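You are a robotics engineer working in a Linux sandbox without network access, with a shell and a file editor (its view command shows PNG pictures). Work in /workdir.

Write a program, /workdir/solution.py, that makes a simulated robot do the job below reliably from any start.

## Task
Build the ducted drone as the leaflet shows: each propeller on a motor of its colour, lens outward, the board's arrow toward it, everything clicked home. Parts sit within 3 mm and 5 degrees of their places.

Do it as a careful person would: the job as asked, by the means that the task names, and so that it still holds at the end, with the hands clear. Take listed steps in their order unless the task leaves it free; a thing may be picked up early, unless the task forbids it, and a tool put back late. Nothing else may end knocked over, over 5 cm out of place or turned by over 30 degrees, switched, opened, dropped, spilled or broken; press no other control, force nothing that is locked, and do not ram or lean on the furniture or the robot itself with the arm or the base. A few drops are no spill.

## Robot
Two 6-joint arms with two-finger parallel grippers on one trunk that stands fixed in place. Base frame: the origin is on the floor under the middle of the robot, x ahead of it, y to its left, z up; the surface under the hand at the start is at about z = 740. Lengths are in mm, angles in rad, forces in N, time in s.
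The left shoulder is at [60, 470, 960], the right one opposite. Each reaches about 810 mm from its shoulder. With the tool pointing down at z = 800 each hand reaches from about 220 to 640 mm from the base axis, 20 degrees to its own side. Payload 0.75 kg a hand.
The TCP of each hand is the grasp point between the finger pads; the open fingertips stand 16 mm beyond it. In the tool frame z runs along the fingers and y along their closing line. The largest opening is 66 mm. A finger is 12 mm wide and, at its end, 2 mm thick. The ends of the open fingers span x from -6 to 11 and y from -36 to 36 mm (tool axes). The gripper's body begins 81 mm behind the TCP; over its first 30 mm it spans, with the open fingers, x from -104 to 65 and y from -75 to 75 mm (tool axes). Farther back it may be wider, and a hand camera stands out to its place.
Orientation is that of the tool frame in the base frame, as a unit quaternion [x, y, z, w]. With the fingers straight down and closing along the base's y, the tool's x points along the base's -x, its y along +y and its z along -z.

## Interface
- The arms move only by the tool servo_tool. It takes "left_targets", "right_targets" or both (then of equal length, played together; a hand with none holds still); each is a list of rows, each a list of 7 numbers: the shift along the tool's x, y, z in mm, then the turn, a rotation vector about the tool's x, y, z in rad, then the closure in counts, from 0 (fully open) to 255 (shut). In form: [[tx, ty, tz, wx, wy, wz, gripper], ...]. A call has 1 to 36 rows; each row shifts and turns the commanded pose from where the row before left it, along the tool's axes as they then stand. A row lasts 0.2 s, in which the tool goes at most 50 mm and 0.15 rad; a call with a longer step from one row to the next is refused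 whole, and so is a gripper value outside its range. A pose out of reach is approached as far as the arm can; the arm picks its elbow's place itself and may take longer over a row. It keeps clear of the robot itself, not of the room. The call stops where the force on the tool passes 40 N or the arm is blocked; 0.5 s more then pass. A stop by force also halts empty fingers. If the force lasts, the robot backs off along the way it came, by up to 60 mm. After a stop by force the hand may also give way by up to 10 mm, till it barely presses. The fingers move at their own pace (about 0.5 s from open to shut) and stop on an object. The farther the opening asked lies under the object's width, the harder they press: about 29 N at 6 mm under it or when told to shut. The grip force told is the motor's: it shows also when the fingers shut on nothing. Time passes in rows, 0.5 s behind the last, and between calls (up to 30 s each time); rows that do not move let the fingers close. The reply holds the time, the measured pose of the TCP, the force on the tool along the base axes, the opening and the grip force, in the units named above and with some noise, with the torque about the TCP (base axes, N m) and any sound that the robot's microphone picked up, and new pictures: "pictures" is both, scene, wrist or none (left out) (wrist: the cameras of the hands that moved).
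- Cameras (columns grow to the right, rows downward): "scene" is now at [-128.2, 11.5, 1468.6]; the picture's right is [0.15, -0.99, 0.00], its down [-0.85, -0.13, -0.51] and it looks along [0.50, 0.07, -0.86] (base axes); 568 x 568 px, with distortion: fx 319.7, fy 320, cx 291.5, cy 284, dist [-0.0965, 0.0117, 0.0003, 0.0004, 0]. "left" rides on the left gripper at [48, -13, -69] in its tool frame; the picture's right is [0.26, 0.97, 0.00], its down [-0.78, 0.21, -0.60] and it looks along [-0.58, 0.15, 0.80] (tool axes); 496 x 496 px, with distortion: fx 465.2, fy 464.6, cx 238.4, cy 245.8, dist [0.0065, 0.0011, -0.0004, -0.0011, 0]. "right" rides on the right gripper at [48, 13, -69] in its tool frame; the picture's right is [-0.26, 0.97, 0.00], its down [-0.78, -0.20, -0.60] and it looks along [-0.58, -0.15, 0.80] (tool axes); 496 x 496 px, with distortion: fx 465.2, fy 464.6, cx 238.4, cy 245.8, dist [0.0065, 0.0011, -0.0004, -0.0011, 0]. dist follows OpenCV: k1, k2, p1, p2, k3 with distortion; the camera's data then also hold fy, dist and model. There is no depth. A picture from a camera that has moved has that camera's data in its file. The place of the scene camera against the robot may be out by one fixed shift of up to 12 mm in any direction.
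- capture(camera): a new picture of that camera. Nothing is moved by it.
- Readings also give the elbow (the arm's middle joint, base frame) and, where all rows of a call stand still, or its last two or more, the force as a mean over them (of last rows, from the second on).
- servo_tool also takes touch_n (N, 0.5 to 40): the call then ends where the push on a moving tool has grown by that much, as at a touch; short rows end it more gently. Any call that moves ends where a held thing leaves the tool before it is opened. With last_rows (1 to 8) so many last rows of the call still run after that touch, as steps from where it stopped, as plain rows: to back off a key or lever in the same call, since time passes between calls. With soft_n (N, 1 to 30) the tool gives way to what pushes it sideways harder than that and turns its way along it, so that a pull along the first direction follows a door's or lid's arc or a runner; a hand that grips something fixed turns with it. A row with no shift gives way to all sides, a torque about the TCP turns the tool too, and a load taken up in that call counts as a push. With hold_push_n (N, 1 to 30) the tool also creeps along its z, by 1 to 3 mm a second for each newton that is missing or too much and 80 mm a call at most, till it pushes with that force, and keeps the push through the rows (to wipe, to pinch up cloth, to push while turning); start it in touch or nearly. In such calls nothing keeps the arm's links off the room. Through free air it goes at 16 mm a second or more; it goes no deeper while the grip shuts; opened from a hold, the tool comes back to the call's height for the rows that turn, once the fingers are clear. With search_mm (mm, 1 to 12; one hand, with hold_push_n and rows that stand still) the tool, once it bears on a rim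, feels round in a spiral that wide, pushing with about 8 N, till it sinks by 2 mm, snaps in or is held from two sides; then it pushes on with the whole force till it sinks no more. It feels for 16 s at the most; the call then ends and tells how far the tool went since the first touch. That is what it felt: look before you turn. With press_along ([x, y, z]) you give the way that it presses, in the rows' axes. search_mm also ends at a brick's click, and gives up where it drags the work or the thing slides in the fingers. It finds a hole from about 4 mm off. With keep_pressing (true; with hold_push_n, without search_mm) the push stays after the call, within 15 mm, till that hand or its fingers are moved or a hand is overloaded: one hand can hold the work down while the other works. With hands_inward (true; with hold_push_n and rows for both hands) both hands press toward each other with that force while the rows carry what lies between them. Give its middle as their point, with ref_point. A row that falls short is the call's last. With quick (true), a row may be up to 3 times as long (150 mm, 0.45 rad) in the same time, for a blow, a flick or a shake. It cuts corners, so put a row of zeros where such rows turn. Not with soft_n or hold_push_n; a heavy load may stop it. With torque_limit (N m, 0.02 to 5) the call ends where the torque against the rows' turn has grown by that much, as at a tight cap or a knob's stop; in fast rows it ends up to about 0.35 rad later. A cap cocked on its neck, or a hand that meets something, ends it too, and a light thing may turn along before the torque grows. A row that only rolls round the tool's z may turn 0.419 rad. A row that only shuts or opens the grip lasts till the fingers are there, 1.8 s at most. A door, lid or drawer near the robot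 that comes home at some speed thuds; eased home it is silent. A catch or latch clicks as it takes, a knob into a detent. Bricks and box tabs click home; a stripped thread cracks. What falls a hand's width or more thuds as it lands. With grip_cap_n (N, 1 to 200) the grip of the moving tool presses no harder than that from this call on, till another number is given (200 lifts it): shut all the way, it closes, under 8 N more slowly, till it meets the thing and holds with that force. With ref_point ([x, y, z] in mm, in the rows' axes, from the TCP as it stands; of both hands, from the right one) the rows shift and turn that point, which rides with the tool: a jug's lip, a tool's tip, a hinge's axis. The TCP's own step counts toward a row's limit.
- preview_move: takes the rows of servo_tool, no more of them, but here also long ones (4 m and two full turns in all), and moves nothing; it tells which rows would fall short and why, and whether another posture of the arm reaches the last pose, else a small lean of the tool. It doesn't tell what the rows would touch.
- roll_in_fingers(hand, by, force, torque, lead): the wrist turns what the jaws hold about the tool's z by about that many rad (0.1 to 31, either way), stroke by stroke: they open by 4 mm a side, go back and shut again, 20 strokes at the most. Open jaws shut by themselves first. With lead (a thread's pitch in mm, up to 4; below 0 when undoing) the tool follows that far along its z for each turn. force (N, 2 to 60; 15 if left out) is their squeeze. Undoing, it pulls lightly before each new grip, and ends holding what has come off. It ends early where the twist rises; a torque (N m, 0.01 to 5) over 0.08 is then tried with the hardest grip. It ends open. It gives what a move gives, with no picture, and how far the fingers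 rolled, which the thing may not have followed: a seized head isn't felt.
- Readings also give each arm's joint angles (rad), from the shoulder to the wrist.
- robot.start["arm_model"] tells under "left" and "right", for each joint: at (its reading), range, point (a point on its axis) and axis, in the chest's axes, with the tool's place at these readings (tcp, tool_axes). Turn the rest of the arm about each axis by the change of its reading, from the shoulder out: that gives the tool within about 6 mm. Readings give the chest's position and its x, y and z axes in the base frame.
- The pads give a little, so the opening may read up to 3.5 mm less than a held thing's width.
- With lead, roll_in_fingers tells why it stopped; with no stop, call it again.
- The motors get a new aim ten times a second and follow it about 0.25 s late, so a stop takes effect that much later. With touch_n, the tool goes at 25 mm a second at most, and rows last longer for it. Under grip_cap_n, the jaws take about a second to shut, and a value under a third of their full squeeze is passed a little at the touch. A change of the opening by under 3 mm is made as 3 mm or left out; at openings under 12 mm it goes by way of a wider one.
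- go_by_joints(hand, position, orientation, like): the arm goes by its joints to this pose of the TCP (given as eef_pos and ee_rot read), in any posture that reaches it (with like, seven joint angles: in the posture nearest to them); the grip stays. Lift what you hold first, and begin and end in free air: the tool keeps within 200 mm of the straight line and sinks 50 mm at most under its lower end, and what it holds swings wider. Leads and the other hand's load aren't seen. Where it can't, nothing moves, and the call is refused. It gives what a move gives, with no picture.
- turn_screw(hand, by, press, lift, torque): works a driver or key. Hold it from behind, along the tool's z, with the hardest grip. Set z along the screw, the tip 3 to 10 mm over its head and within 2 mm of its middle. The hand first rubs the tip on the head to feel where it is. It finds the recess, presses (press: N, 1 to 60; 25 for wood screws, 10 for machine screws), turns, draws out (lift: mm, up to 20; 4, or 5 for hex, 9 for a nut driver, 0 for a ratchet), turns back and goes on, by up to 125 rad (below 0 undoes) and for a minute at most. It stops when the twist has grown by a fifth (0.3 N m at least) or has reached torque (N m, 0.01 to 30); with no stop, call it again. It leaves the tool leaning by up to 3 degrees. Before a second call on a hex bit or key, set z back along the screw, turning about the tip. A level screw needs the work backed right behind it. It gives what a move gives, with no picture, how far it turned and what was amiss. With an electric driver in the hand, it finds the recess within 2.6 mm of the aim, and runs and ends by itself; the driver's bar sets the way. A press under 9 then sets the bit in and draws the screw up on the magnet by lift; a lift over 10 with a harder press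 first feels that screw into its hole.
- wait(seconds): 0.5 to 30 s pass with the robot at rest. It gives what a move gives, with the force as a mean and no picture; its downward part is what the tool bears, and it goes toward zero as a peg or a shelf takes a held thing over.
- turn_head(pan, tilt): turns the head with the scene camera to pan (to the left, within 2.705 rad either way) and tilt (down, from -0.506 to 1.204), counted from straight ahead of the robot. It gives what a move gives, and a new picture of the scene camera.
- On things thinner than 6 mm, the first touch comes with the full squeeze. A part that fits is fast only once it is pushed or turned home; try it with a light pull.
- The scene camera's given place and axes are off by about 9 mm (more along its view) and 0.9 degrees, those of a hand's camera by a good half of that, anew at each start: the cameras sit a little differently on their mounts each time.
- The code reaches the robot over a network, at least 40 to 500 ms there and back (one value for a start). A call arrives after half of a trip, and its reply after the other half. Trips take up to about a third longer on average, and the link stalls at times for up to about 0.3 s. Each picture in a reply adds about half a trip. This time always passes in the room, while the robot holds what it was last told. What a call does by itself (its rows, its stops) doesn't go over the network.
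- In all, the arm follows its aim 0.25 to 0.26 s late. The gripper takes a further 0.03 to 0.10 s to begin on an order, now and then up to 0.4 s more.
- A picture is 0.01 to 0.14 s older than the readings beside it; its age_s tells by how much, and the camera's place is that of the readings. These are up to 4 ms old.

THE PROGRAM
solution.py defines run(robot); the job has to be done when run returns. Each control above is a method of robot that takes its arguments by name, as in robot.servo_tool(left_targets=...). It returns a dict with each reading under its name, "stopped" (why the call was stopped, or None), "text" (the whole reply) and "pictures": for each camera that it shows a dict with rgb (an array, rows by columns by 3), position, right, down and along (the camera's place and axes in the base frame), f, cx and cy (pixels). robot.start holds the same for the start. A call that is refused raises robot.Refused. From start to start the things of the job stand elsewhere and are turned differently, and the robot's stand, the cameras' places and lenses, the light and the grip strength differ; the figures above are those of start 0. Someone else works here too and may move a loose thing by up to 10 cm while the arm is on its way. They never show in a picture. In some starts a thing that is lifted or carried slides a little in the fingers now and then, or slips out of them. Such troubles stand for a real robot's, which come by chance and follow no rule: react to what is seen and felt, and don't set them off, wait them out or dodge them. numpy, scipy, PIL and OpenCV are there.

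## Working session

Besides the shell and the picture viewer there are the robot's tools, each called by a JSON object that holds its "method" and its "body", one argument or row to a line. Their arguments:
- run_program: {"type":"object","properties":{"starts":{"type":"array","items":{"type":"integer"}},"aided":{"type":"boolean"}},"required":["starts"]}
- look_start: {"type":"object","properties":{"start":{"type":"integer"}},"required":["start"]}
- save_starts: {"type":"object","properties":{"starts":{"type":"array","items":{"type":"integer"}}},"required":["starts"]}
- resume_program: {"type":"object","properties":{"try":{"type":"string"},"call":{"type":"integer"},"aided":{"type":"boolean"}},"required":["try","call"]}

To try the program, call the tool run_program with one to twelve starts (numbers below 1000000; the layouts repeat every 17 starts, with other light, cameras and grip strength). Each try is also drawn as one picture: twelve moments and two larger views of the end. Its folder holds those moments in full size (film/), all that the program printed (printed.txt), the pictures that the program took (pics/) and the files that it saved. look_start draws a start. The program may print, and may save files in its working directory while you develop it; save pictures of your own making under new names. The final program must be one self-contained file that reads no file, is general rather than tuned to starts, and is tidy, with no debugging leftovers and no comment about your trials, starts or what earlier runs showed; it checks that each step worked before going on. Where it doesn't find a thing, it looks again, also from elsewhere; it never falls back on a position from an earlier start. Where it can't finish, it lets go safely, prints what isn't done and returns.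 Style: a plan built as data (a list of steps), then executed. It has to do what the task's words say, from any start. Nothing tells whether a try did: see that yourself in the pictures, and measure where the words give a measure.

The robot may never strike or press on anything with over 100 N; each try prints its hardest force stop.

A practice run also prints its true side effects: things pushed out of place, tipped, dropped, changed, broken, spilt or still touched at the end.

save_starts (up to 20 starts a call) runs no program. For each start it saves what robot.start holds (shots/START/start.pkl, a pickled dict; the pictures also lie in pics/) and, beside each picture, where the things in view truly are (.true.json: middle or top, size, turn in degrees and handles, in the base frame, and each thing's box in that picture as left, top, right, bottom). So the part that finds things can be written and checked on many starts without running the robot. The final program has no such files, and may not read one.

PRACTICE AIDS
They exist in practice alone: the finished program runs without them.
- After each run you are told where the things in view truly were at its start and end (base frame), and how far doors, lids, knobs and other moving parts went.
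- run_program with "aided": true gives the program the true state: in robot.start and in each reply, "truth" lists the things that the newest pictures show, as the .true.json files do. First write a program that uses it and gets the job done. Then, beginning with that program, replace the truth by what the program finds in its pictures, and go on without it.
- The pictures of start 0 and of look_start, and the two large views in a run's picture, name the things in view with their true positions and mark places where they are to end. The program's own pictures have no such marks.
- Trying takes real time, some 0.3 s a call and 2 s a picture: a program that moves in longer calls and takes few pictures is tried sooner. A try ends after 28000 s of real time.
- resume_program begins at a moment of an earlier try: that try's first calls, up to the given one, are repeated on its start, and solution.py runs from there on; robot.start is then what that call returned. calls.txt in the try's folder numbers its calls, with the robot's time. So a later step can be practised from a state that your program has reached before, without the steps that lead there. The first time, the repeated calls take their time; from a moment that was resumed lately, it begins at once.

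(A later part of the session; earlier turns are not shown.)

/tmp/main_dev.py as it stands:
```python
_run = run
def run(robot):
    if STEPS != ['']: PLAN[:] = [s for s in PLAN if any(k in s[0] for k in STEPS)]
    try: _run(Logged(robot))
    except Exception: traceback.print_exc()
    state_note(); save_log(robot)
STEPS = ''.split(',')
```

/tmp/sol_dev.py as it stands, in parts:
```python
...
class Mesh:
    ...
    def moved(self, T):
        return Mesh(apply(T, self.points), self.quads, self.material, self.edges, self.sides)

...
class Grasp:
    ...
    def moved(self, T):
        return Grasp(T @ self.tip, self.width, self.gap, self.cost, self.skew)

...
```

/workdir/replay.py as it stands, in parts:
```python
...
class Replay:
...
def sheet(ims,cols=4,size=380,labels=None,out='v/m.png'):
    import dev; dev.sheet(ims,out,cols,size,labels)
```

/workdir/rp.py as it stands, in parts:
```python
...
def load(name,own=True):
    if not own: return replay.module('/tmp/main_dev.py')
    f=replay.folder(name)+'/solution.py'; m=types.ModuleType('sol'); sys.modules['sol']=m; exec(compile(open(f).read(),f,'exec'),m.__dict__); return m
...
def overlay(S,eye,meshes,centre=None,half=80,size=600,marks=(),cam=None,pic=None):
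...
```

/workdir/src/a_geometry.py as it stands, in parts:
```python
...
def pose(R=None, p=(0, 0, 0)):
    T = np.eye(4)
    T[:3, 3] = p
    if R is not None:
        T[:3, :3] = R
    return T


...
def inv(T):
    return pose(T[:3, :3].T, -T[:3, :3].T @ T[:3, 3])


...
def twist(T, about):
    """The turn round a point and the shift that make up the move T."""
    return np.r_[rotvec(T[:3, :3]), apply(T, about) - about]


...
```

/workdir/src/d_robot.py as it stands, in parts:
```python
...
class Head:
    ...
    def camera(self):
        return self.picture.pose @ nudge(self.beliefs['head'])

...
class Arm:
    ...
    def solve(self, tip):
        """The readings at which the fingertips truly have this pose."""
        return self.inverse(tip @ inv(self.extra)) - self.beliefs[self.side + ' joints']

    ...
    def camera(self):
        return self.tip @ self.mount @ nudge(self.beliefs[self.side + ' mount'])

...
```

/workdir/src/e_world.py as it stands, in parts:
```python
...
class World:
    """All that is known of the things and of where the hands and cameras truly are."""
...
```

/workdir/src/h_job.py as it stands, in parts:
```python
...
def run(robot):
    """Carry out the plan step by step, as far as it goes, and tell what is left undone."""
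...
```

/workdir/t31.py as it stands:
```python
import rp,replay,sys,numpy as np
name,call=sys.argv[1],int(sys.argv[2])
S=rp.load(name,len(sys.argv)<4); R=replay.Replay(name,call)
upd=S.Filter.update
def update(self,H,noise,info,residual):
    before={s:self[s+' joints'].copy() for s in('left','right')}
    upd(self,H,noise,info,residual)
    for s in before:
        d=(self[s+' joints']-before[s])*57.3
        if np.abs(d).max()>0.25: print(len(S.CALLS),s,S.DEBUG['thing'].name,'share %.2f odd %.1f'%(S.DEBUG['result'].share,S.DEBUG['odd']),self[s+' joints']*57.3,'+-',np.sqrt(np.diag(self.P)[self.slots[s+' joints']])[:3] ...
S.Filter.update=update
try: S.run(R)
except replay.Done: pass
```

```bash
cd /workdir; R=$(ls runs | grep 031_start126); head -c 9000 runs/$R/notes.txt
```

```text
  0 STEP look over the table time 0
  0    calibrate right right fingers share 1.00 hits 182 odd 3.6 blur 32/23 [ -0.09   0.14   0.32  -1.43   2.81 -12.25] (395.6 -226.9 978.0) yaw 179.8 tilt 179.5
  1    calibrate left left fingers share 0.97 hits 207 odd 4.5 blur 31/23 [ 0.1   0.14 -0.03  3.94 -6.11 -4.2 ] (328.8 103.3 1026.1) yaw -180.0 tilt 179.1
  3      option head duct tray share 0.99 hits 86 odd 0.6 blur 8/3 [ 0.26  0.44  1.79  8.35 -3.9  -5.71] (506.8 318.2 746.9) yaw -1.7 tilt 0.7
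  3      option head duct tray share 1.00 hits 84 odd 3.5 blur 8/3 [  0.34  -6.02  -7.27  10.67   5.76 -12.67] (506.7 318.3 746.9) yaw 88.2 tilt 0.7
  3      option head duct tray share 1.00 hits 82 odd 6.5 blur 8/3 [  0.25   6.9   11.03  19.92   7.66 -12.77] (507.6 318.7 745.9) yaw -1.7 tilt 0.9
  3      option head duct tray share 1.00 hits 85 odd 10.8 blur 8/3 [  0.34 -12.31 -16.37  -0.76   5.18 -13.03] (506.2 317.9 747.6) yaw 88.0 tilt 0.6
  3      option head duct tray share 0.23 hits 19 odd 0.4 blur 8/3 [-0.97  0.66  0.59 -6.88  1.4   0.15] (517.6 291.4 739.1) yaw 32.9 tilt 1.0
  3    found head duct tray share 0.99 hits 86 odd 0.4 blur 8/3 [ 0.27 -0.56  0.41  3.04  0.81 -9.02] (506.9 318.2 746.9) yaw -1.7 tilt 0.7
  3      option head chassis share 1.00 hits 32 odd 0.0 blur 7/3 [ 0.1   0.39  0.58 -0.97  0.22 -2.39] (533.7 39.4 741.8) yaw 89.3 tilt 0.1
  3      option head chassis share 0.94 hits 27 odd 5.3 blur 7/1 [  0.05  -7.41 -11.22  13.39   0.59   0.63] (536.2 39.6 739.2) yaw 88.4 tilt 0.5
  3      option head chassis share 0.95 hits 31 odd 5.9 blur 7/3 [-0.05  7.76 11.84 -9.72 11.12 -1.36] (540.2 39.1 734.6) yaw 90.9 tilt 0.6
  3      option head chassis share 0.17 hits 6 odd 1.4 blur 7/3 [-0.14 -0.63 -1.48 15.14  9.34 -0.34] (472.3 94.9 734.9) yaw -13.4 tilt 0.4
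  3      option head chassis share 0.22 hits 8 odd 0.5 blur 7/3 [ 0.33  1.16  1.79 -3.06 -8.25  0.14] (485.1 91.4 744.7) yaw -2.1 tilt 0.3
  3    turn chassis [42. 22.]
  3    found head chassis share 1.00 hits 30 odd 0.0 blur 7/1 [ 0.14 -0.29 -0.04  0.2   0.26 -0.4 ] (534.9 39.3 740.2) yaw 89.5 tilt 0.3
  3      option head parts tray share 0.97 hits 84 odd 0.8 blur 7/3 [-0.08  2.85  4.49  0.44 -2.   -1.7 ] (480.5 -222.4 742.5) yaw -5.3 tilt 0.3
  3      option head parts tray share 0.97 hits 86 odd 1.2 blur 7/3 [-0.08 -3.27 -4.08 -1.61  8.08 -8.88] (480.5 -222.3 742.5) yaw 174.6 tilt 0.3
  3      option head parts tray share 0.48 hits 41 odd 1.5 blur 7/3 [  0.2   -0.2    0.2   -8.9  -14.23   9.21] (450.4 -185.4 740.8) yaw 84.7 tilt 0.3
  3      option head parts tray share 0.95 hits 84 odd 7.3 blur 7/3 [ -0.    -9.39 -12.64 -18.43   4.87  -6.05] (480.9 -222.5 742.1) yaw 174.6 tilt 0.3
  3      option head parts tray share 0.43 hits 39 odd 15.8 blur 7/3 [-2.6  -6.03 -8.48 55.89  4.22 -3.83] (519.2 -260.7 740.8) yaw 84.5 tilt 2.6
  3    found head parts tray share 0.98 hits 90 odd 0.1 blur 7/3 [-0.15 -0.26  0.18 -0.97  0.33 -4.05] (480.0 -222.1 743.1) yaw 174.6 tilt 0.3
  3      option head duct 1 share 1.00 hits 34 odd 0.1 blur 7/1 [ 0.77 -0.25  0.4   1.87 -1.71 -1.11] (549.3 379.0 746.9) yaw -0.2 tilt 0.9
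  3    found head duct 1 share 1.00 hits 34 odd 0.1 blur 7/1 [ 0.77 -0.28  0.37  0.84  0.26 -2.09] (549.7 379.1 746.6) yaw -0.3 tilt 0.9
  3      option head duct 2 share 0.94 hits 30 odd 0.1 blur 6/1 [ 0.71 -0.21  0.01  2.49  0.   -2.26] (561.6 256.2 746.8) yaw 0.1 tilt 0.7
  3    found head duct 2 share 0.94 hits 30 odd 0.1 blur 6/1 [ 0.68 -0.23  0.02  0.79  0.4  -2.94] (561.3 256.1 747.2) yaw 0.2 tilt 0.7
  3      option head duct 3 share 0.92 hits 35 odd 0.2 blur 7/1 [ 0.96 -0.55  0.35  1.95  0.73 -1.3 ] (429.8 397.3 745.6) yaw 0.0 tilt 1.2
  3    found head duct 3 share 0.92 hits 35 odd 0.2 blur 7/1 [ 0.91 -0.57  0.36  0.54  0.14 -1.47] (429.4 397.2 746.1) yaw 0.1 tilt 1.1
  3      option head duct 4 share 1.00 hits 40 odd 0.2 blur 6/1 [ 1.12 -0.28  0.23  2.05  1.2  -3.08] (442.9 260.1 746.8) yaw -0.0 tilt 1.2
  3    found head duct 4 share 1.00 hits 40 odd 0.2 blur 6/1 [ 1.11 -0.34  0.17  0.85  0.14 -2.86] (442.5 259.9 747.3) yaw 0.0 tilt 1.2
  4    track right right fingers share 0.99 hits 179 odd 0.4 blur 0/0 [-0.02  0.12  0.22 -0.04 -0.03  0.12] (578.5 -153.7 824.6) yaw -149.9 tilt 168.1
  4      option right battery share 0.98 hits 113 odd 4.3 blur 58/11 [0.22 5.   1.05 0.46 0.79 5.64] (671.5 -134.4 736.9) yaw 74.9 tilt 4.1
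  4      option right battery share 0.96 hits 112 odd 3.7 blur 58/15 [ 0.1  -0.2   5.96  0.46  0.81  5.72] (671.5 -134.3 736.8) yaw 75.0 tilt 4.3
  4      option right battery share 0.94 hits 92 odd 2.5 blur 58/11 [ 0.35  6.62 -4.42  0.7   0.26  6.72] (672.4 -136.0 735.7) yaw 72.7 tilt 1.2
  4      option right battery share 0.98 hits 112 odd 4.9 blur 57/9 [ 0.18 -5.36 10.76  0.62 -0.67  4.06] (671.5 -134.3 736.9) yaw 75.2 tilt 4.5
  4      option right battery share 0.54 hits 34 odd 2.7 blur 60/15 [-1.28  0.35  2.16  0.21 -0.86 11.76] (669.5 -138.0 731.5) yaw 164.3 tilt 2.2
  4    print True 0.130 1.00
  4    found right battery share 0.96 hits 113 odd 3.9 blur 58/15 [ 0.44  2.88  3.21 -0.32 -0.06  4.56] (671.4 -134.4 736.9) yaw 74.9 tilt 4.3
  5    track right right fingers share 0.96 hits 171 odd 0.2 blur 0/0 [-0.02  0.08  0.14 -0.02 -0.01  0.05] (554.8 -161.7 823.8) yaw -150.2 tilt 168.1
  5    track right battery share 0.98 hits 94 odd 0.6 blur 5/1 [ 0.58  0.25  0.2   0.92 -0.24  0.39] (676.2 -142.2 739.6) yaw 77.7 tilt 1.2
  6    track right right fingers share 0.97 hits 177 odd 0.1 blur 0/0 [-0.01  0.06  0.12 -0.   -0.01  0.05] (439.0 -178.8 833.8) yaw -134.9 tilt 167.8
  6    track right parts tray share 0.79 hits 128 odd 15.9 blur 49/13 [  1.63   1.35  -0.7   22.16 -50.28 -28.04] (419.3 -232.6 743.2) yaw 175.7 tilt 1.9
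  6    track right chassis share 0.08 hits 13 odd 2.6 blur 15/1 [ 0.07 -0.62  1.43  4.28 -6.48 -4.85] (478.0 23.2 741.2) yaw 86.8 tilt 0.1
  6    track right battery share 0.89 hits 13 odd 3.3 blur 12/1 [-0.61 -0.52 -0.53 -0.23  3.87 -3.84] (691.7 -154.7 745.6) yaw 74.7 tilt 1.2
  6      option right flight board share 0.80 hits 62 odd 1.3 blur 31/3 [-0.37  0.57 -1.58  1.21 -0.01 -6.42] (510.9 -178.6 753.6) yaw 83.0 tilt 0.3
  6      option right flight board share 1.00 hits 75 odd 1.3 blur 31/3 [-0.28 -0.58  0.98  0.22 -0.06 -6.5 ] (510.9 -178.7 753.7) yaw 173.1 tilt 0.4
  6      option right flight board share 0.82 hits 63 odd 1.8 blur 31/3 [-0.47  1.92 -4.23  1.15  0.02 -6.51] (510.9 -178.6 753.7) yaw -7.0 tilt 0.2
  6      option right flight board share 0.81 hits 62 odd 1.7 blur 31/3 [-0.11 -1.74  3.6   0.36 -0.07 -6.49] (510.9 -178.6 753.7) yaw -96.9 tilt 0.3
  6      option right flight board share 0.81 hits 62 odd 2.7 blur 31/3 [-0.64  3.08 -6.84  1.04  0.01 -6.46] (510.9 -178.7 753.7) yaw -97.0 tilt 0.3
  6    turn flight board [82. 68. 68. 68.]
  6    found right flight board share 1.00 hits 74 odd 1.3 blur 31/3 [-0.33 -0.21 -0.02  0.95 -0.29 -6.54] (510.9 -178.7 753.6) yaw 173.0 tilt 0.4
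  7    track right right fingers share 1.00 hits 173 odd 0.1 blur 0/0 [ 0.01  0.07  0.11 -0.01 -0.    0.04] (375.3 -242.3 833.0) yaw -150.0 tilt 168.4
  7    track right parts tray share 0.59 hits 61 odd 0.1 blur 7/1 [-0.18  0.05 -0.1   0.35  0.23  0.24] (425.5 -233.1 739.8) yaw 173.5 tilt 0.2
  7    track right parts tray share 1.00 hits 145 odd 10.7 blur 61/11 [ -0.6   -0.02   0.22 -30.29  66.07  32.36] (504.4 -242.9 740.5) yaw 173.2 tilt 0.6
  7    track right flight board share 1.00 hits 60 odd 0.1 blur 7/1 [-0.11 -0.03 -0.14  0.31 -0.44  0.24] (510.6 -178.9 752.6) yaw 173.3 tilt 0.3
  7      option right nose camera share 1.00 hits 85 odd 2.2 blur 24/3 [ 0.63  3.62 -6.42  0.89  0.76  1.24] (504.2 -244.2 744.2) yaw 173.5 tilt 1.2
  7      option right nose camera share 1.00 hits 85 odd 1.8 blur 25/1 [ 1.44 -2.15  5.9  -1.42  0.46  1.14] (504.1 -244.2 744.2) yaw 173.7 tilt 1.2
  7      option right nose camera share 0.93 hits 63 odd 1.6 blur 24/1 [-0.54  3.19 -6.66 -0.3   0.65  1.08] (504.3 -244.2 744.3) yaw -6.4 tilt 0.2
  7      option right nose camera share 0.94 hits 64 odd 1.0 blur 24/3 [ 0.16 -2.32  5.51 -0.23  0.49  0.8 ] (504.1 -244.2 744.5) yaw -6.0 tilt 0.3
  7      option right nose camera share 0.62 hits 41 odd 1.8 blur 24/1 [-0.2   3.2  -7.3  -0.11  0.1   0.52] (503.3 -244.3 744.6) yaw 77.2 tilt 0.3
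  7    turn nose camera [76. 36. 64. 41.]
  7    found right nose camera share 1.00 hits 85 odd 0.7 blur 24/3 [ 1.05  0.49  0.26 -0.18  0.35  1.05] (504.2 -244.2 744.2) yaw 173.6 tilt 1.2
  8    track right right fingers share 0.99 hits 182 odd 0.1 blur 0/0 [ 0.02  0.07  0.11 -0.01 -0.    0.03] (459.1 -172.4 833.2) yaw -149.9 tilt 168.3
  8    track right parts tray share 0.81 hits 173 odd 1.9 blur 6/3 [ 0.52  0.42 -0.07  0.82 -1.52  0.71] (501.4 -243.3 738.6) yaw 173.5 tilt 0.6
  8    track right flight board share 1.00 hits 73 odd 2.1 blur 4/1 [-0.18  0.08 -0.06 -1.    0.79 -0.85] (511.5 -180.8 754.2) yaw 173.3 tilt 0.5
  8    track right nose camera share 1.00 hits 36 odd 0.5 blur 4/1 [ 0.17 -0.56  0.21 -0.
```

```bash
cd /workdir; python t31.py 031_start126 60 2>&1 | head -60; tail -3 runs/031_start126/notes.txt; ls runs/031_start126; cat t30.py; cat replay.py
```

```text
4 right battery share 0.96 odd 3.9 [ 0.   -0.15 -0.02 -2.58  0.45 -2.15] +- [1.   0.58 0.87]
5 right battery share 0.98 odd 0.6 [ 0.   -0.11  0.02 -2.79  0.13 -0.73] +- [1.   0.52 0.83]
6 right parts tray share 0.79 odd 15.9 [-0.7   0.34 -0.36 -3.7  -1.    0.61] +- [0.88 0.51 0.82]
6 right battery share 0.89 odd 3.3 [-0.91  0.14 -0.33 -2.84 -0.82  0.2 ] +- [0.83 0.5  0.82]
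6 right flight board share 1.00 odd 1.3 [-0.9   0.21 -0.31 -2.89 -1.14  0.27] +- [0.83 0.49 0.82]
7 right parts tray share 1.00 odd 10.7 [-0.9   0.09 -0.22 -2.88 -0.81  0.14] +- [0.83 0.48 0.8 ]
8 right parts tray share 0.81 odd 1.9 [-0.88  0.01 -0.11 -3.18 -0.78  0.25] +- [0.83 0.4  0.69]
15 left chassis share 0.93 odd 23.8 [-2.08 -0.39  0.73 -4.01  0.5   0.67] +- [0.57 0.49 0.85]
15 right chassis share 0.93 odd 23.8 [-2.87  0.12 -0.17 -3.17 -0.84  0.57] +- [0.58 0.28 0.46]
34 Setback on the way to fit the flight board: the chassis is not where it was
41 Setback on the way to fit the flight board: the chassis is not where it was
46 Setback on the way to fit the flight board: the left arm was stopped: left hand out of reach, approached as far as the arm can
235 STATE left [-2.15 -0.35  0.72 -4.07  0.44  0.69] +- [0.48 0.41 0.76 0.7  0.8  1.57]
235 STATE right [-3.05  0.2  -0.35 -2.79 -0.58  0.14] +- [0.5  0.19 0.34 0.16 0.25 0.73]
235 STATE chassis [388.33 -11.31 753.65]
calls.txt
film
film.png
log.pkl
notes.txt
pics
printed.txt
solution.py
import rp,replay,sys,numpy as np
name,call=sys.argv[1],int(sys.argv[2])
S,b=rp.upto(name,call); w=b.world; B=w.beliefs
for k in B.slots:
    if k.split()[0] in('left','right') and 'fingers' not in k:
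        sc=np.full(6,57.3) if 'joints' in k else S.DEG
        print(k,B[k]*sc,'+-',np.sqrt(np.diag(B.P)[B.slots[k]])*sc)
for a in w.arms:
    print(a.side,a.q,a.tip[:3,3])
    if a.picture.fresh or 1:
        for t in w.chassis,w.things['duct tray']:
            w.track(a,t,((3,3),(9,12),(20,40)))
print('\n'.join(S.NOTES[-12:]))
import glob,pickle,sys,types,cv2,numpy as np,build
def module(main=None):
    m=types.ModuleType('sol'); sys.modules['sol']=m; open('/tmp/sol_dev.py','w').write(build.dev(main)); exec(compile(build.dev(main),'/tmp/sol_dev.py','exec'),m.__dict__); return m
def folder(name): 
    f=glob.glob('runs/%s'%name) or glob.glob('runs/%s*'%name); assert len(f)==1,f; return f[0]
class Done(BaseException): pass
class Replay:
    replay=True
    class Refused(Exception): pass
    def __init__(s,name,stop=None):
        s.dir=folder(name); D=pickle.load(open(s.dir+'/log.pkl','rb')); s.start,s.calls,s.i,s.stop=D['start'],D['calls'],0,stop
        files=sorted(f for f in glob.glob(s.dir+'/pics/*.png')); n=sum(len(c[2]['pictures']) for c in s.calls if isinstance(c[2],dict)); s.files={}; it=iter(files[len(files)-n:])
        for i,c in enumerate(s.calls):
            if isinstance(c[2],dict):
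                for k in sorted(c[2]['pictures']): s.files[i,k]=next(it); assert k in s.files[i,k]
    def reply(s,i):
        rep=s.calls[i][2]
        if isinstance(rep,str): raise s.Refused(rep)
        return dict(rep,pictures={k:dict(p,rgb=cv2.imread(s.files[i,k])[:,:,::-1].copy()) for k,p in rep['pictures'].items()})
    def __getattr__(s,name):
        def call(**kw):
            if s.i>=len(s.calls) or s.i==s.stop: raise Done()
            n,k,rep=s.calls[s.i]
            if n!=name or set(k)!=set(kw) or k.get('pictures')!=kw.get('pictures'): print('replay diverges at call',s.i+1,n,name); raise Done()
            s.i+=1; return s.reply(s.i-1)
        return call
def drawn(entries,scale=2,crop=True):
    out=[]
    for n,name,tag,o,off,share in entries:
        p=o.picture; c=(o.pixels.min(0)+o.pixels.max(0))/2; h=int(np.clip(np.ptp(o.pixels,axis=0).max()*0.62+8,30,p.size[0]//2)) if crop else p.size[0]//2
        x0,y0=np.clip((c-h).astype(int),0,p.size-2*h); k=600/(2*h)
        img=cv2.resize(np.clip(255*(p.rgb[y0:y0+2*h,x0:x0+2*h]/255)**0.75,0,255).astype(np.uint8),(600,600),interpolation=cv2.INTER_CUBIC)
        P=lambda q: tuple(np.round(((q-(x0,y0)+0.5)*k-0.5)*16).astype(int))
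        for q,nr,f in zip(o.pixels,o.normals,off):
            if np.isfinite(f): cv2.line(img,P(q),P(q+f*nr),(255,255,0),1,cv2.LINE_AA,4)
            cv2.circle(img,P(q),24,(0,255,255) if np.isfinite(f) else (255,0,0),-1,cv2.LINE_AA,4)
        cv2.putText(img,'%d %s %.2f'%(n,name,share),(4,24),0,0.9,(255,255,0),2); out.append(img)
    return out
def sheet(ims,cols=4,size=380,labels=None,out='v/m.png'):
    import dev; dev.sheet(ims,out,cols,size,labels)
```

```bash
cd /workdir; for r in runs/03[01]_*; do echo $r $(grep -c SETBACK $r/notes.txt); grep STATE $r/notes.txt | tail -2 | cut -c1-200; done 2>/dev/null | head -100
```

```text
runs/030_start110 1
392 STATE right [ 0.15  0.52 -0.66 -2.4   0.68  2.87] +- [0.12 0.14 0.19 0.12 0.13 0.71]
392 STATE chassis [381.97   4.84 753.75]
runs/030_start111 0
367 STATE right [ 0.05  0.23 -0.37 -0.79  1.89  2.04] +- [0.11 0.13 0.2  0.11 0.15 0.71]
367 STATE chassis [345.74  20.3  754.27]
runs/030_start112 0
340 STATE right [-0.21  0.21 -1.04  1.27 -1.13  0.58] +- [0.14 0.13 0.21 0.14 0.2  0.71]
340 STATE chassis [327.19  11.18 753.57]
runs/030_start113 0
337 STATE right [-0.26 -0.23  0.18 -2.32  2.3  -0.8 ] +- [0.13 0.15 0.22 0.13 0.18 0.71]
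337 STATE chassis [366.75  -3.32 753.68]
runs/030_start114 1
396 STATE right [ 0.2   0.08 -0.17  0.14  0.85 -0.94] +- [0.12 0.13 0.2  0.11 0.14 0.71]
396 STATE chassis [368.23   1.72 754.  ]
runs/030_start115 1
354 STATE right [ 0.83  0.45 -0.54 -3.58 -0.52  1.5 ] +- [0.11 0.15 0.23 0.14 0.17 0.71]
354 STATE chassis [358.8   13.38 754.22]
runs/030_start116 0
350 STATE right [-0.77  0.23 -0.67  0.3   1.4   0.04] +- [0.14 0.14 0.21 0.13 0.17 0.71]
350 STATE chassis [341.81   5.87 753.5 ]
runs/030_start117 0
359 STATE right [ 0.18 -0.06 -0.03 -0.54  1.15  3.69] +- [0.13 0.15 0.23 0.13 0.17 0.72]
359 STATE chassis [349.37  11.99 753.58]
runs/030_start118 3
421 STATE right [-1.21 -0.27  0.64  3.43 -0.69  4.98] +- [0.1  0.14 0.21 0.11 0.13 0.71]
421 STATE chassis [306.38  71.7  753.66]
runs/030_start119 0
331 STATE right [-0.52 -0.19  0.31  1.04 -0.21 -0.62] +- [0.12 0.16 0.23 0.13 0.17 0.72]
331 STATE chassis [331.47  23.62 753.8 ]
runs/030_start120 0
384 STATE right [-1.49  0.12 -0.68  4.17  0.55 -1.03] +- [0.12 0.15 0.24 0.11 0.15 0.71]
384 STATE chassis [334.11  93.76 753.41]
runs/030_start121 0
359 STATE right [ 1.13  0.36 -0.66 -2.02 -1.73 -4.9 ] +- [0.12 0.16 0.23 0.13 0.19 0.71]
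359 STATE chassis [334.45  36.68 753.73]
runs/031_start122 3
432 STATE right [ 1.09  0.84 -1.52 -1.49 -1.62  0.09] +- [0.11 0.16 0.25 0.13 0.18 0.71]
432 STATE chassis [425.72   1.61 753.99]
runs/031_start123 0
354 STATE right [ 0.92  0.27 -0.46 -1.02 -2.55 -0.52] +- [0.13 0.13 0.21 0.15 0.18 0.72]
354 STATE chassis [353.28 -11.62 753.84]
runs/031_start124 0
355 STATE right [ 1.53  0.26 -0.02 -3.91 -0.06  0.94] +- [0.15 0.14 0.23 0.13 0.19 0.72]
355 STATE chassis [335.59 -12.71 754.21]
runs/031_start125 0
341 STATE right [-0.35 -0.1   0.63  1.01 -0.72  3.26] +- [0.14 0.15 0.22 0.15 0.2  0.72]
341 STATE chassis [340.48  -7.92 754.22]
runs/031_start126 11
235 STATE right [-3.05  0.2  -0.35 -2.79 -0.58  0.14] +- [0.5  0.19 0.34 0.16 0.25 0.73]
235 STATE chassis [388.33 -11.31 753.65]
runs/031_start127 0
337 STATE right [-0.03  0.54 -0.76 -2.33  0.74  2.89] +- [0.12 0.15 0.21 0.14 0.17 0.71]
337 STATE chassis [355.82  -9.11 753.6 ]
runs/031_start128 1
342 STATE right [ 0.13  0.18 -0.31 -0.83  1.87  1.95] +- [0.12 0.13 0.2  0.11 0.15 0.71]
342 STATE chassis [317.21  11.   754.1 ]
runs/031_start129 0
379 STATE right [-0.16  0.16 -0.88  1.18 -1.15  0.63] +- [0.12 0.13 0.22 0.15 0.22 0.72]
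379 STATE chassis [328.49  10.68 753.75]
runs/031_start130 1
374 STATE right [-0.26  0.05 -0.02 -2.41  2.31 -0.33] +- [0.12 0.16 0.23 0.13 0.17 0.71]
374 STATE chassis [375.07  -2.3  753.76]
runs/031_start131 1
351 STATE right [ 0.25  0.01  0.06  0.05  0.55 -1.04] +- [0.13 0.15 0.22 0.13 0.17 0.72]
351 STATE chassis [348.25 -17.32 753.92]
runs/031_start132 0
361 STATE right [ 0.84  0.36 -0.41 -3.57 -0.49  1.45] +- [0.12 0.16 0.24 0.13 0.17 0.71]
361 STATE chassis [343.88  27.89 754.06]
runs/031_start135 0
363 STATE right [-1.25 -0.22  0.51  3.41 -0.67  4.88] +- [0.11 0.13 0.2  0.12 0.12 0.71]
363 STATE chassis [328.53  81.54 753.73]
```

```bash
cd /workdir; for r in runs/*_start109 runs/*_start92 runs/*_start75; do echo $r; grep STATE $r/notes.txt | tail -3 | cut -c1-200; done; R=031_start126; awk '$1>=9 && $1<=47' runs/$R/notes.txt | grep -v "option\|trim" | cut -c1-170
```

```text
runs/028_start109
345 STATE left [ 1.68 -0.23  0.71 -4.08 -0.57  0.56] +- [0.11 0.22 0.33 0.2  0.27 0.75]
345 STATE right [ 0.97  0.06 -0.14 -2.74 -0.56  0.24] +- [0.11 0.13 0.23 0.11 0.15 0.71]
345 STATE chassis [392.98  16.94 754.06]
runs/027_start92
runs/025_start75
  9    track right right fingers share 0.99 hits 177 odd 0.1 blur 0/0 [-0.    0.05  0.11  0.   -0.01  0.03] (390.9 -121.2 833.9) yaw -134.8 tilt 168.2
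  9    track right parts tray share 0.94 hits 143 odd 0.7 blur 6/1 [-0.05 -0.1   0.12  0.23  1.02  0.29] (503.2 -243.6 739.9) yaw 173.3 tilt 0.0
  9    track right chassis share 0.09 hits 33 odd 20.4 blur 13/11 [-0.38  1.04 -1.36 18.1  -7.99 -6.87] (463.4 35.4 741.9) yaw 89.9 tilt 0.5
  9    found right antenna share 0.96 hits 85 odd 0.1 blur 25/9 [ 1.82 -0.48 -0.38  0.04 -0.04 -0.19] (472.8 -109.7 746.7) yaw 6.6 tilt 88.4
 10    track right right fingers share 0.99 hits 181 odd 0.1 blur 0/0 [ 0.    0.03  0.09  0.   -0.02  0.04] (323.2 -203.3 835.2) yaw -135.0 tilt 168.2
 10    track right parts tray share 0.82 hits 177 odd 3.4 blur 5/1 [-0.56  0.03  0.08  1.84 -1.02  0.26] (500.0 -242.3 738.9) yaw 173.2 tilt 0.5
 10    track right chassis share 0.01 hits 1 odd 0.1 blur 14/1 [-0.02  0.11 -0.24 -0.99  0.94  0.49] (482.6 24.5 740.0) yaw 88.5 tilt 0.0
 10    track right flight board share 0.98 hits 47 odd 3.1 blur 4/1 [ 0.21  0.08 -0.18 -0.9   0.14 -3.64] (509.4 -180.5 756.7) yaw 173.1 tilt 0.2
 10    track right antenna share 1.00 hits 24 odd 2.8 blur 4/1 [-0.25  1.11  0.13 -1.07  0.93 -1.  ] (473.6 -110.4 748.2) yaw 6.8 tilt 88.8
 10    found right pink propeller 1 share 0.88 hits 102 odd 0.5 blur 23/5 [-0.84 -0.39  0.31  0.64 -0.91 -3.24] (443.5 -182.0 753.1) yaw 85.1 tilt 0.9
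 11    track right right fingers share 1.00 hits 183 odd 0.1 blur 0/0 [-0.    0.03  0.09 -0.   -0.01  0.03] (321.2 -204.4 832.9) yaw -135.4 tilt 167.7
 11    track right parts tray share 0.79 hits 165 odd 1.4 blur 0/0 [-0.26 -0.06 -0.21  0.28 -0.42  0.02] (500.5 -244.0 739.5) yaw 173.3 tilt 0.2
 11    track right chassis share 0.00 hits 0 odd 0.0 blur 14/1 [ 0. -0.  0. -0. -0. -0.] (481.3 24.0 740.0) yaw 88.2 tilt 0.0
 11    track right flight board share 0.98 hits 42 odd 1.2 blur 4/1 [ 0.19  0.12 -0.37 -0.38  0.   -1.97] (509.8 -180.6 755.2) yaw 173.3 tilt 0.3
 11    track right antenna share 1.00 hits 17 odd 0.4 blur 0/0 [ 0.13  0.05 -0.29 -0.23  0.2  -0.65] (473.4 -110.8 747.5) yaw 6.9 tilt 88.7
 11    track right pink propeller 1 share 0.90 hits 104 odd 0.1 blur 0/0 [-0.28  0.17 -0.18 -0.05 -0.11 -0.  ] (443.6 -182.1 752.9) yaw 85.4 tilt 1.0
 12    track right right fingers share 1.00 hits 178 odd 0.1 blur 0/0 [ 0.04  0.04  0.07 -0.02 -0.    0.03] (263.2 -303.5 835.5) yaw -135.0 tilt 168.3
 12    track right parts tray share 0.76 hits 112 odd 0.7 blur 5/3 [ 0.09 -0.22 -0.33 -0.41 -0.57  0.61] (500.9 -244.7 739.0) yaw 173.3 tilt 0.4
 12    found right pink propeller 2 share 0.90 hits 103 odd 0.7 blur 22/5 [-0.99 -0.26  0.8   0.75 -1.11 -3.83] (383.2 -279.0 753.5) yaw 85.3 tilt 1.0
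 12    found right green propeller 1 share 0.90 hits 88 odd 0.3 blur 20/3 [-0.71 -0.27 -0.17  0.69 -0.94 -2.25] (433.2 -284.2 752.2) yaw 82.4 tilt 0.8
 13    track right right fingers share 1.00 hits 182 odd 0.1 blur 0/0 [ 0.01  0.04  0.08 -0.   -0.    0.03] (307.0 -282.8 834.3) yaw -150.2 tilt 168.0
 13    track right parts tray share 0.79 hits 133 odd 3.0 blur 5/1 [-0.1  -0.22 -0.13  1.83  0.04  1.36] (501.0 -242.2 738.4) yaw 173.2 tilt 0.3
 13    track right nose camera share 0.93 hits 21 odd 4.6 blur 3/1 [ 0.07  0.12 -0.63 -1.16  0.61 -3.25] (502.6 -247.3 748.2) yaw 173.5 tilt 0.7
 13    track right pink propeller 1 share 0.88 hits 88 odd 0.6 blur 0/0 [-0.38  0.4   0.08 -0.24  0.29  1.16] (444.4 -182.2 752.2) yaw 85.5 tilt 1.4
 13    track right pink propeller 2 share 0.90 hits 114 odd 3.5 blur 0/0 [ 0.16 -0.6   0.46 -1.19 -0.98 -1.74] (381.7 -280.9 754.8) yaw 84.7 tilt 0.7
 13    track right green propeller 1 share 0.89 hits 104 odd 2.6 blur 0/0 [ 0.28  0.13  0.34 -0.38 -1.87 -3.06] (429.3 -286.0 754.2) yaw 82.2 tilt 0.4
 13    found right green propeller 2 share 0.85 hits 88 odd 0.4 blur 24/5 [ 0.23  0.4   0.41 -1.16 -0.91 -3.  ] (394.8 -176.0 753.0) yaw 82.0 tilt 0.6
 13 STEP slide the chassis within easy reach time 54
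 13 workplace (390.0 -10.0 740.0) yaw 88.2 tilt 0.0 left cost 27 from 246 free 10
 15    track left left fingers share 0.85 hits 158 odd 0.1 blur 0/0 [ 0.01 -0.01 -0.    0.02 -0.02  0.1 ] (418.3 72.1 814.3) yaw 132.9 tilt 180.0
 15    track left chassis share 0.93 hits 709 odd 23.8 blur 57/77 [-0.85  2.77  2.77 37.09 38.86 24.99] (540.3 31.3 743.3) yaw 87.7 tilt 4.0
 16    track left chassis share 0.95 hits 848 odd 0.3 blur 6/3 [ 0.23  0.07  0.06 -0.05  0.22  0.35] (505.0 7.2 739.8) yaw 86.2 tilt 0.3
 17    track left chassis share 0.91 hits 414 odd 0.3 blur 4/1 [ 0.12 -0.05  0.05 -0.23 -0.    0.02] (505.1 6.6 739.9) yaw 86.1 tilt 0.1
 19    track left chassis share 0.92 hits 437 odd 0.4 blur 0/0 [ 0.04  0.04  0.    0.03  0.17 -0.16] (505.4 6.7 740.2) yaw 86.2 tilt 0.1
 19   align [ 0.1   0.04 -0.61 -0.07 -0.18 -0.09]
 20 grip chassis gap 17.10 off [ 0.22 -0.16 -0.67 -0.36 -0.76 -0.08]
 24    track left chassis share 0.92 hits 528 odd 0.2 blur 26/55 [ 0.07 -0.27  0.51 -0.6  -0.09 -0.55] (391.6 -10.6 740.4) yaw 88.3 tilt 0.1
 24 STEP fit the flight board time 89
 24 taking flight board 2.77 right
 26    track right right fingers share 0.95 hits 168 odd 0.1 blur 0/0 [-0.    0.05  0.09 -0.01 -0.    0.01] (520.5 -197.2 816.0) yaw -98.9 tilt 179.6
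 26    track right flight board share 0.98 hits 107 odd 1.0 blur 10/1 [ 0.07  0.18  0.01  2.05  0.41 -0.36] (520.4 -195.9 754.0) yaw 171.0 tilt 0.2
 26    turn flight board [99. 75. 75. 75.]
 27    track right flight board share 0.98 hits 131 odd 1.3 blur 4/1 [ 0.28 -0.21 -0.08  0.62  0.37 -0.19] (521.4 -196.2 754.1) yaw 170.9 tilt 0.6
 27    turn flight board [112.  84.  85.  86.]
 28    track right flight board share 1.00 hits 171 odd 0.4 blur 4/1 [ 0.08 -0.12 -0.11  0.31 -0.09 -0.08] (520.9 -196.8 753.9) yaw 170.9 tilt 0.5
 30    track right flight board share 1.00 hits 174 odd 0.3 blur 0/0 [ 0.17  0.12  0.02  0.03  0.12 -0.06] (520.9 -196.9 754.0) yaw 171.0 tilt 0.3
 30   align [-0.34 -0.02  0.17  0.31 -0.67  1.09]
 31 grip flight board gap 27.30 off [-0.18 -0.44  0.24 -1.03  0.7   1.03]
 33    track right flight board share 0.99 hits 172 odd 0.8 blur 7/3 [ 0.63  1.5   0.33 -0.06  0.33 -0.36] (519.0 -196.8 792.6) yaw 171.6 tilt 1.8
 34    track right flight board share 1.00 hits 176 odd 0.2 blur 0/0 [-0.1   0.31  0.11 -0.03 -0.    0.07] (391.6 -9.8 786.5) yaw 88.1 tilt 0.4
 34    track right chassis share 0.08 hits 42 odd 9.7 blur 23/31 [ 0.72  1.82 -2.34  3.7  -6.96 -2.89] (385.2 -5.0 738.0) yaw 91.2 tilt 0.8
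 34    track right chassis share 0.09 hits 49 odd 15.3 blur 28/63 [-0.52  1.96 -2.74 16.5  10.36  6.99] (408.2 1.2 740.5) yaw 91.6 tilt 0.5
 34    track right chassis share 0.15 hits 79 odd 62.2 blur 65/121 [-4.13  0.82  2.59 10.47 36.22 19.09] (434.0 -12.6 746.8) yaw 86.8 tilt 4.7
 34 SETBACK the chassis is not where it was 
 40    turn chassis [44. 20.]
 40    found head chassis share 0.93 hits 34 odd 0.1 blur 3/3 [-0.24  0.03  0.34 -0.11  0.67  2.02] (388.2 -11.3 738.0) yaw 89.2 tilt 0.3
 40 workplace (390.0 -10.0 740.0) yaw 89.2 tilt 0.0 left cost 27 from 26 free 8
 41    track right flight board share 0.05 hits 8 odd 0.0 blur 0/0 [ 0.    0.01  0.01 -0.02  0.01  0.03] (386.7 -12.2 785.3) yaw 89.2 tilt 0.2
 41    track right flight board share 0.99 hits 183 odd 4.6 blur 9/1 [-0.12  0.4  -0.8  -0.78 -2.55 -1.62] (383.6 -12.1 785.1) yaw 90.1 tilt 0.2
 41    track right chassis share 0.08 hits 42 odd 8.4 blur 20/35 [ 0.04  1.48 -1.19  5.39 -6.27 -5.25] (380.5 -3.7 740.3) yaw 91.1 tilt 0.5
 41    track right chassis share 0.09 hits 45 odd 4.9 blur 26/63 [ 0.1   1.11 -1.04  5.73 -6.31 -5.83] (380.2 -3.3 740.7) yaw 90.7 tilt 0.3
 41    track right chassis share 0.15 hits 58 odd 44.6 blur 64/121 [-3.49 -5.01  6.7  32.04 17.97  5.11] (413.4 14.4 746.1) yaw 80.9 tilt 3.7
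 41 SETBACK the chassis is not where it was 
 45    turn chassis [210. 235.]
 45    found right chassis share 0.89 hits 495 odd 1.3 blur 29/77 [-0.08  0.05  0.05 -0.23 -0.18 -2.23] (459.6 -16.6 741.7) yaw 87.9 tilt 0.1
 45 workplace (390.0 -10.0 740.0) yaw 87.9 tilt 0.0 left cost 27 from 124 free 10
 46 SETBACK the left arm was stopped: left hand out of reach, approached as far as the arm can 
```

```bash
cd /workdir; cat src/c_pictures.py | sed -n 95,238p; cat t15.py
```

```text
        return (inner, -1) if inner in HUES else (outer, 1)
    if inner in SHADES and outer in SHADES:
        return PLAIN, np.sign(int((SHADES[outer] - SHADES[inner]) / 2))
    return -1, 0


CONTRASTS = np.array([[contrast(a, b) for b in range(PURPLE + 1)] for a in range(PURPLE + 1)])


class Outline:
    """Points along the borders of a mesh that should show in a picture, in front of and behind the scenery."""

    def __init__(self, mesh, scenery, spacing):
        picture = self.picture = scenery.picture
        front, materials = (mesh.heights < 0)[mesh.sides], mesh.material[mesh.sides]
        borders = (front[:, 0] != front[:, 1]) | (front.all(1) & (materials[:, 0] != materials[:, 1]))
        ends = mesh.points[mesh.edges[borders]]
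        ends = ends[ends[..., 2].min(1) > 20]
        along = np.diff(picture.project(ends), axis=1)[:, 0]
        lengths = np.linalg.norm(along, axis=1)
        total = np.r_[0, np.cumsum(np.minimum(lengths, 1500))]
        marks = np.arange(spacing / 2, total[-1], spacing)
        e = np.searchsorted(total, marks) - 1
        t = (marks - total[e]) / (total[e + 1] - total[e])
        t = t * ends[e, 0, 2] / (t * ends[e, 0, 2] + (1 - t) * ends[e, 1, 2])
        self.points = ends[e, 0] + t[:, None] * (ends[e, 1] - ends[e, 0])
        self.pixels, self.normals = picture.project(self.points), along[e, ::-1] * (-1, 1) / lengths[e, None]
        self.map = self.sign = self.within = np.zeros(len(e), int)
        self.keep(((self.pixels > 5) & (self.pixels < picture.size - 6)).all(1))
        if len(self):
            beside = np.vstack([self.pixels + side * self.normals for side in (-2.5, -0.3, 0.3, 2.5)])
            (own, own_depth), (other, other_depth) = Layer(picture, [mesh]).behind(beside), scenery.behind(beside)
            mine = (own_depth < other_depth + 3).reshape(4, -1)
            material = np.where(mine.ravel(), own, other).reshape(4, -1)
            depth = np.where(mine.ravel(), own_depth, other_depth).reshape(4, -1)
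            (self.map, self.sign), self.within = CONTRASTS[material[1], material[2]].T, mine.all(0)
            self.keep((depth[1:3].max(0) > 0.988 * self.points[:, 2]) & mine[1:3].any(0) & (self.map >= 0)
                      & (material[0] == material[1]) & (material[2] == material[3]))

    def __len__(self):
        return len(self.points)

    def keep(self, which):
        self.points, self.pixels, self.normals = self.points[which], self.pixels[which], self.normals[which]
        self.map, self.sign, self.within = self.map[which], self.sign[which], self.within[which]

    def read(self, pixels):
        """Each point's map at its own row of pixels, signed so that it should rise along the normal."""
        values = np.zeros(pixels.shape[:-1], np.float32)
        for which in set(self.map):
            values[self.map == which] = sample(self.picture.likeness(which), pixels[self.map == which])
        return np.where(self.sign[:, None] < 0, -values, values)

    def best_shift(self, reach):
        """The shift in pixels that lays the outline best on the picture's edges, and the score there."""
        if len(self) < 6:
            return np.zeros(2), 0.0
        self.keep(np.linspace(0, len(self) - 1, min(120, len(self))).astype(int))
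        grid = float(np.clip(np.ptp(self.pixels, axis=0).max() / 30, 1.5, 3.5))
        span = np.arange(-(reach // grid), reach // grid + 1) * grid
        shifts = np.stack(np.meshgrid(span, span), -1).reshape(-1, 2)
        pixels, across = self.pixels[:, None] + shifts, 1.1 * grid * self.normals[:, None]
        rise = self.read(pixels + across) - self.read(pixels - across)
        rise = np.where(self.sign[:, None] == 0, np.minimum(np.abs(rise), 0.25), np.clip(rise, -0.2, 0.6)) / 0.6
        score = np.where(self.map == PLAIN, 0.7, 1.0) @ rise / len(self)
        best = np.argmax(score * (1 - 0.1 * (shifts ** 2).sum(1) / reach ** 2))
        return shifts[best], float(score[best])

    def find_edges(self, reach):
        """The distance along each normal to the picture's edge, and how clear that edge is (0 to 1)."""
        span = np.arange(-reach - 4, reach + 4.01, 0.5)
        values = self.read(self.pixels[:, None] + span[:, None] * self.normals[:, None])
        steps, at = np.array([values[:, 12:-4] - values[:, 4:-12], values[:, 14:-2] - values[:, 2:-14]]), span[8:-8]
        rise = np.where(self.sign[:, None] == 0, np.abs(steps), steps).min(0)
        peak = rise >= ndimage.maximum_filter1d(rise, 3, axis=1)
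        best = np.argmax(peak * np.minimum(rise, 0.35 + 0.3 * rise) * np.exp(-0.5 * (at / (0.9 * reach)) ** 2), axis=1)
        offset, near = at[best], np.arange(-3, 3.01, 0.5)
        for _ in range(2):
            across = (offset[:, None] + near)[..., None] * self.normals[:, None]
            colours = sample(self.picture.rgb, self.pixels[:, None] + across)
            step = colours[:, -2:].mean(1) - colours[:, :2].mean(1)
            axis = step - 0.7 * step.mean(1, keepdims=True) * (self.map != PLAIN)[:, None]
            slope = np.clip(np.diff((colours * axis[:, None]).sum(2), axis=1), 0, None) ** 2
            offset = offset + slope @ (near[1:] - 0.25) / (slope.sum(1) + 1e-9)
        return offset, np.clip((rise[np.arange(len(best)), best] - 0.08) / 0.25, 0, 1)

    def slopes(self, about):
        """How far each point moves along its normal, in pixels, for a small turn round a point and a shift."""
        normals = self.normals * self.picture.focal
        shift = np.c_[normals, -(normals * self.points[:, :2]).sum(1) / self.points[:, 2]] / self.points[:, 2:]
        return np.c_[np.cross(self.points - about, shift), shift]


# info is the fit's information matrix, hits the outline's points that lie on edges, share their part of all.
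Fit = namedtuple('Fit', 'pose info hits share merit')


def fit(mesh, scenery, expected, doubt, about, start):
    """Lay a mesh on the picture's edges. doubt is the covariance of its expected pose, for turns round about."""
    T, trust = start, np.linalg.inv(doubt)
    for reach in 11, 6, 4, 3:
        outline = Outline(mesh.moved(T), scenery, 6 if reach > 5 else 3.5)
        if len(outline) < 6:
            return Fit(T, np.zeros((6, 6)), 0, 0.0, 0.0)
        (offset, clear), sure = outline.find_edges(reach), outline.sign != 0
        slopes, gone, step = outline.slopes(about), twist(T @ inv(expected), about), np.zeros(6)
        for scale in np.geomspace(reach, max(0.8, reach / 5), 6):
            stray = (1 + ((offset - slopes @ step) / scale) ** 2) ** 2
            weight = np.where(sure, 0.5, 0.2) * clear / stray / max(1, scale / 2) ** 2
            info = slopes.T @ (weight[:, None] * slopes)
            step = np.linalg.solve(info + trust, slopes.T @ (weight * offset) - trust @ gone)
        T = nudge(step, about) @ T
    misfit = np.abs(offset - slopes @ step)
    hit = (clear > 0.2) & (misfit < np.maximum(1.5, 0.33 * scenery.picture.focal[0] / outline.points[:, 2]))
    votes = sure * (1 + outline.within)
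    merit = (np.minimum(2 * clear, 1) / (1 + misfit ** 2) * np.where(sure, 1, 0.4) - 0.4 * sure).sum()
    DEBUG.update(outline=outline, offset=np.where(clear > 0.2, offset, np.nan))  # dev
    return Fit(T, info, int(hit.sum()), float(hit @ votes / max(votes.sum(), 8)), float(merit))


def first_guesses(mesh, scenery, expected, doubt, about):
    """Poses to begin a fit from: the best of all shifts in the picture and of the two likeliest other changes."""
    outline, picture = Outline(mesh.moved(expected), scenery, 5), scenery.picture
    if len(outline) < 6:
        return [expected]
    root, normals = np.linalg.cholesky(doubt), outline.normals
    moves = outline.slopes(about) @ root
    shifts = np.linalg.solve(normals.T @ normals + 0.02 * len(outline) * np.eye(2), normals.T @ moves)
    _, sizes, modes = np.linalg.svd((moves - normals @ shifts) / np.sqrt(len(outline)), full_matrices=False)
    blur = length(shifts)
    if blur < 3 and sizes[0] < 2:
        return [expected]
    ranges = [np.arange(-n, n + 1) * 4.5 / size for size in sizes[:2] for n in [min(int(0.5 * size + 0.3), 5)]]
    trials = [nudge(root @ (np.array(amounts) @ modes[:2]), about) @ expected
              for amounts in itertools.product(*ranges) if length(amounts) < 3.2]
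    found = []
    for T in trials:
        shift, score = Outline(mesh.moved(T), scenery, 5).best_shift(min(2.5 * blur + 5, 110))
        ray = picture.rays(picture.project(about) + shift)
        found.append((score, pose(rot(np.cross(about / length(about), ray / length(ray)))) @ T))
    DEBUG.update(blur=blur, trials=len(trials))  # dev
    return [T for _, T in sorted(found, key=lambda trial: -trial[0])]


import rp,replay,sys,numpy as np,cv2
name,key=sys.argv[1],sys.argv[2]; calls=list(map(int,sys.argv[3].split(','))); half=int(sys.argv[4]) if len(sys.argv)>4 else 110
ims=[];lab=[]
def hook(S,i):
    if i in calls:
        b=S.OPT['b']; w=b.world; t=w.things[key]
        arm=t.holder or max(w.arms,key=lambda a:a.picture.fresh)
        if t.guess is None: return
        ims.append(rp.overlay(S,arm,[t.mesh.moved(t.pose),w.chassis.mesh.moved(w.chassis.pose)],t.middle,half,600)); lab.append(str(i))
        if t.holder: print(i,'held',np.round(S.twist(t.local@arm.grasp.tip,np.zeros(3))*S.DEG,2))
S,b=rp.upto(name,max(calls)+1,hook=hook,own=len(sys.argv)<6)
replay.sheet(ims,2 if len(ims)<5 else 3,600 if len(ims)<5 else 430,lab)
```

```bash
cd /workdir; cat > t35.py <<'EOF'
import rp,replay,sys,numpy as np,cv2
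name,key,call=sys.argv[1],sys.argv[2],int(sys.argv[3])
S=rp.load(name); R=replay.Replay(name,call); ims=[]; lab=[]
cmp=S.World.compare
def compare(self,eye,thing,scenery,tries=1,enough=S.GOOD_SHARE):
    if len(S.CALLS)==call and thing.name==key and tries>1:
        ims.append(rp.overlay(S,eye,[thing.mesh.moved(thing.pose)],None,248,500)); lab.append('prior')
        fit=S.fit
        def spy(mesh,scenery,expected,doubt,about,start):
            r=fit(mesh,scenery,expected,doubt,about,start)
            res=S.twist(r.pose@S.inv(expected),about)
            print('share %.2f hits %d merit %.1f odd %.1f'%(r.share,r.hits,r.merit,res@np.linalg.solve(doubt,res)),res*S.DEG)
            ims.append(rp.overlay(S,eye,[thing.mesh.moved(eye.camera@r.pose)],None,248,500)); lab.append('%.2f'%r.share)
            return r
        S.fit=spy
        cmp(self,eye,thing,scenery,5,2)
        S.fit=fit
    return cmp(self,eye,thing,scenery,tries,enough)
S.World.compare=compare
try: S.run(R)
except replay.Done: pass
replay.sheet(ims[:6],3,430,lab)
EOF
python t35.py 031_start126 "parts tray" 6
```

```text
share 0.79 hits 128 merit 59.4 odd 15.9 [  1.63   1.35  -0.7   22.16 -50.28 -28.04]
share 0.79 hits 124 merit 58.1 odd 23.4 [  1.9    1.57  -0.76  30.05 -60.13 -33.46]
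share 0.79 hits 138 merit 62.0 odd 1.1 [  0.2   -0.77  -0.57 -13.92  -4.43  -2.95]
share 0.77 hits 117 merit 51.2 odd 22.7 [  1.89   1.7   -0.79  32.44 -58.53 -33.05]
share 0.79 hits 126 merit 59.0 odd 23.4 [  1.71   1.51  -0.69  30.28 -60.33 -32.81]
```

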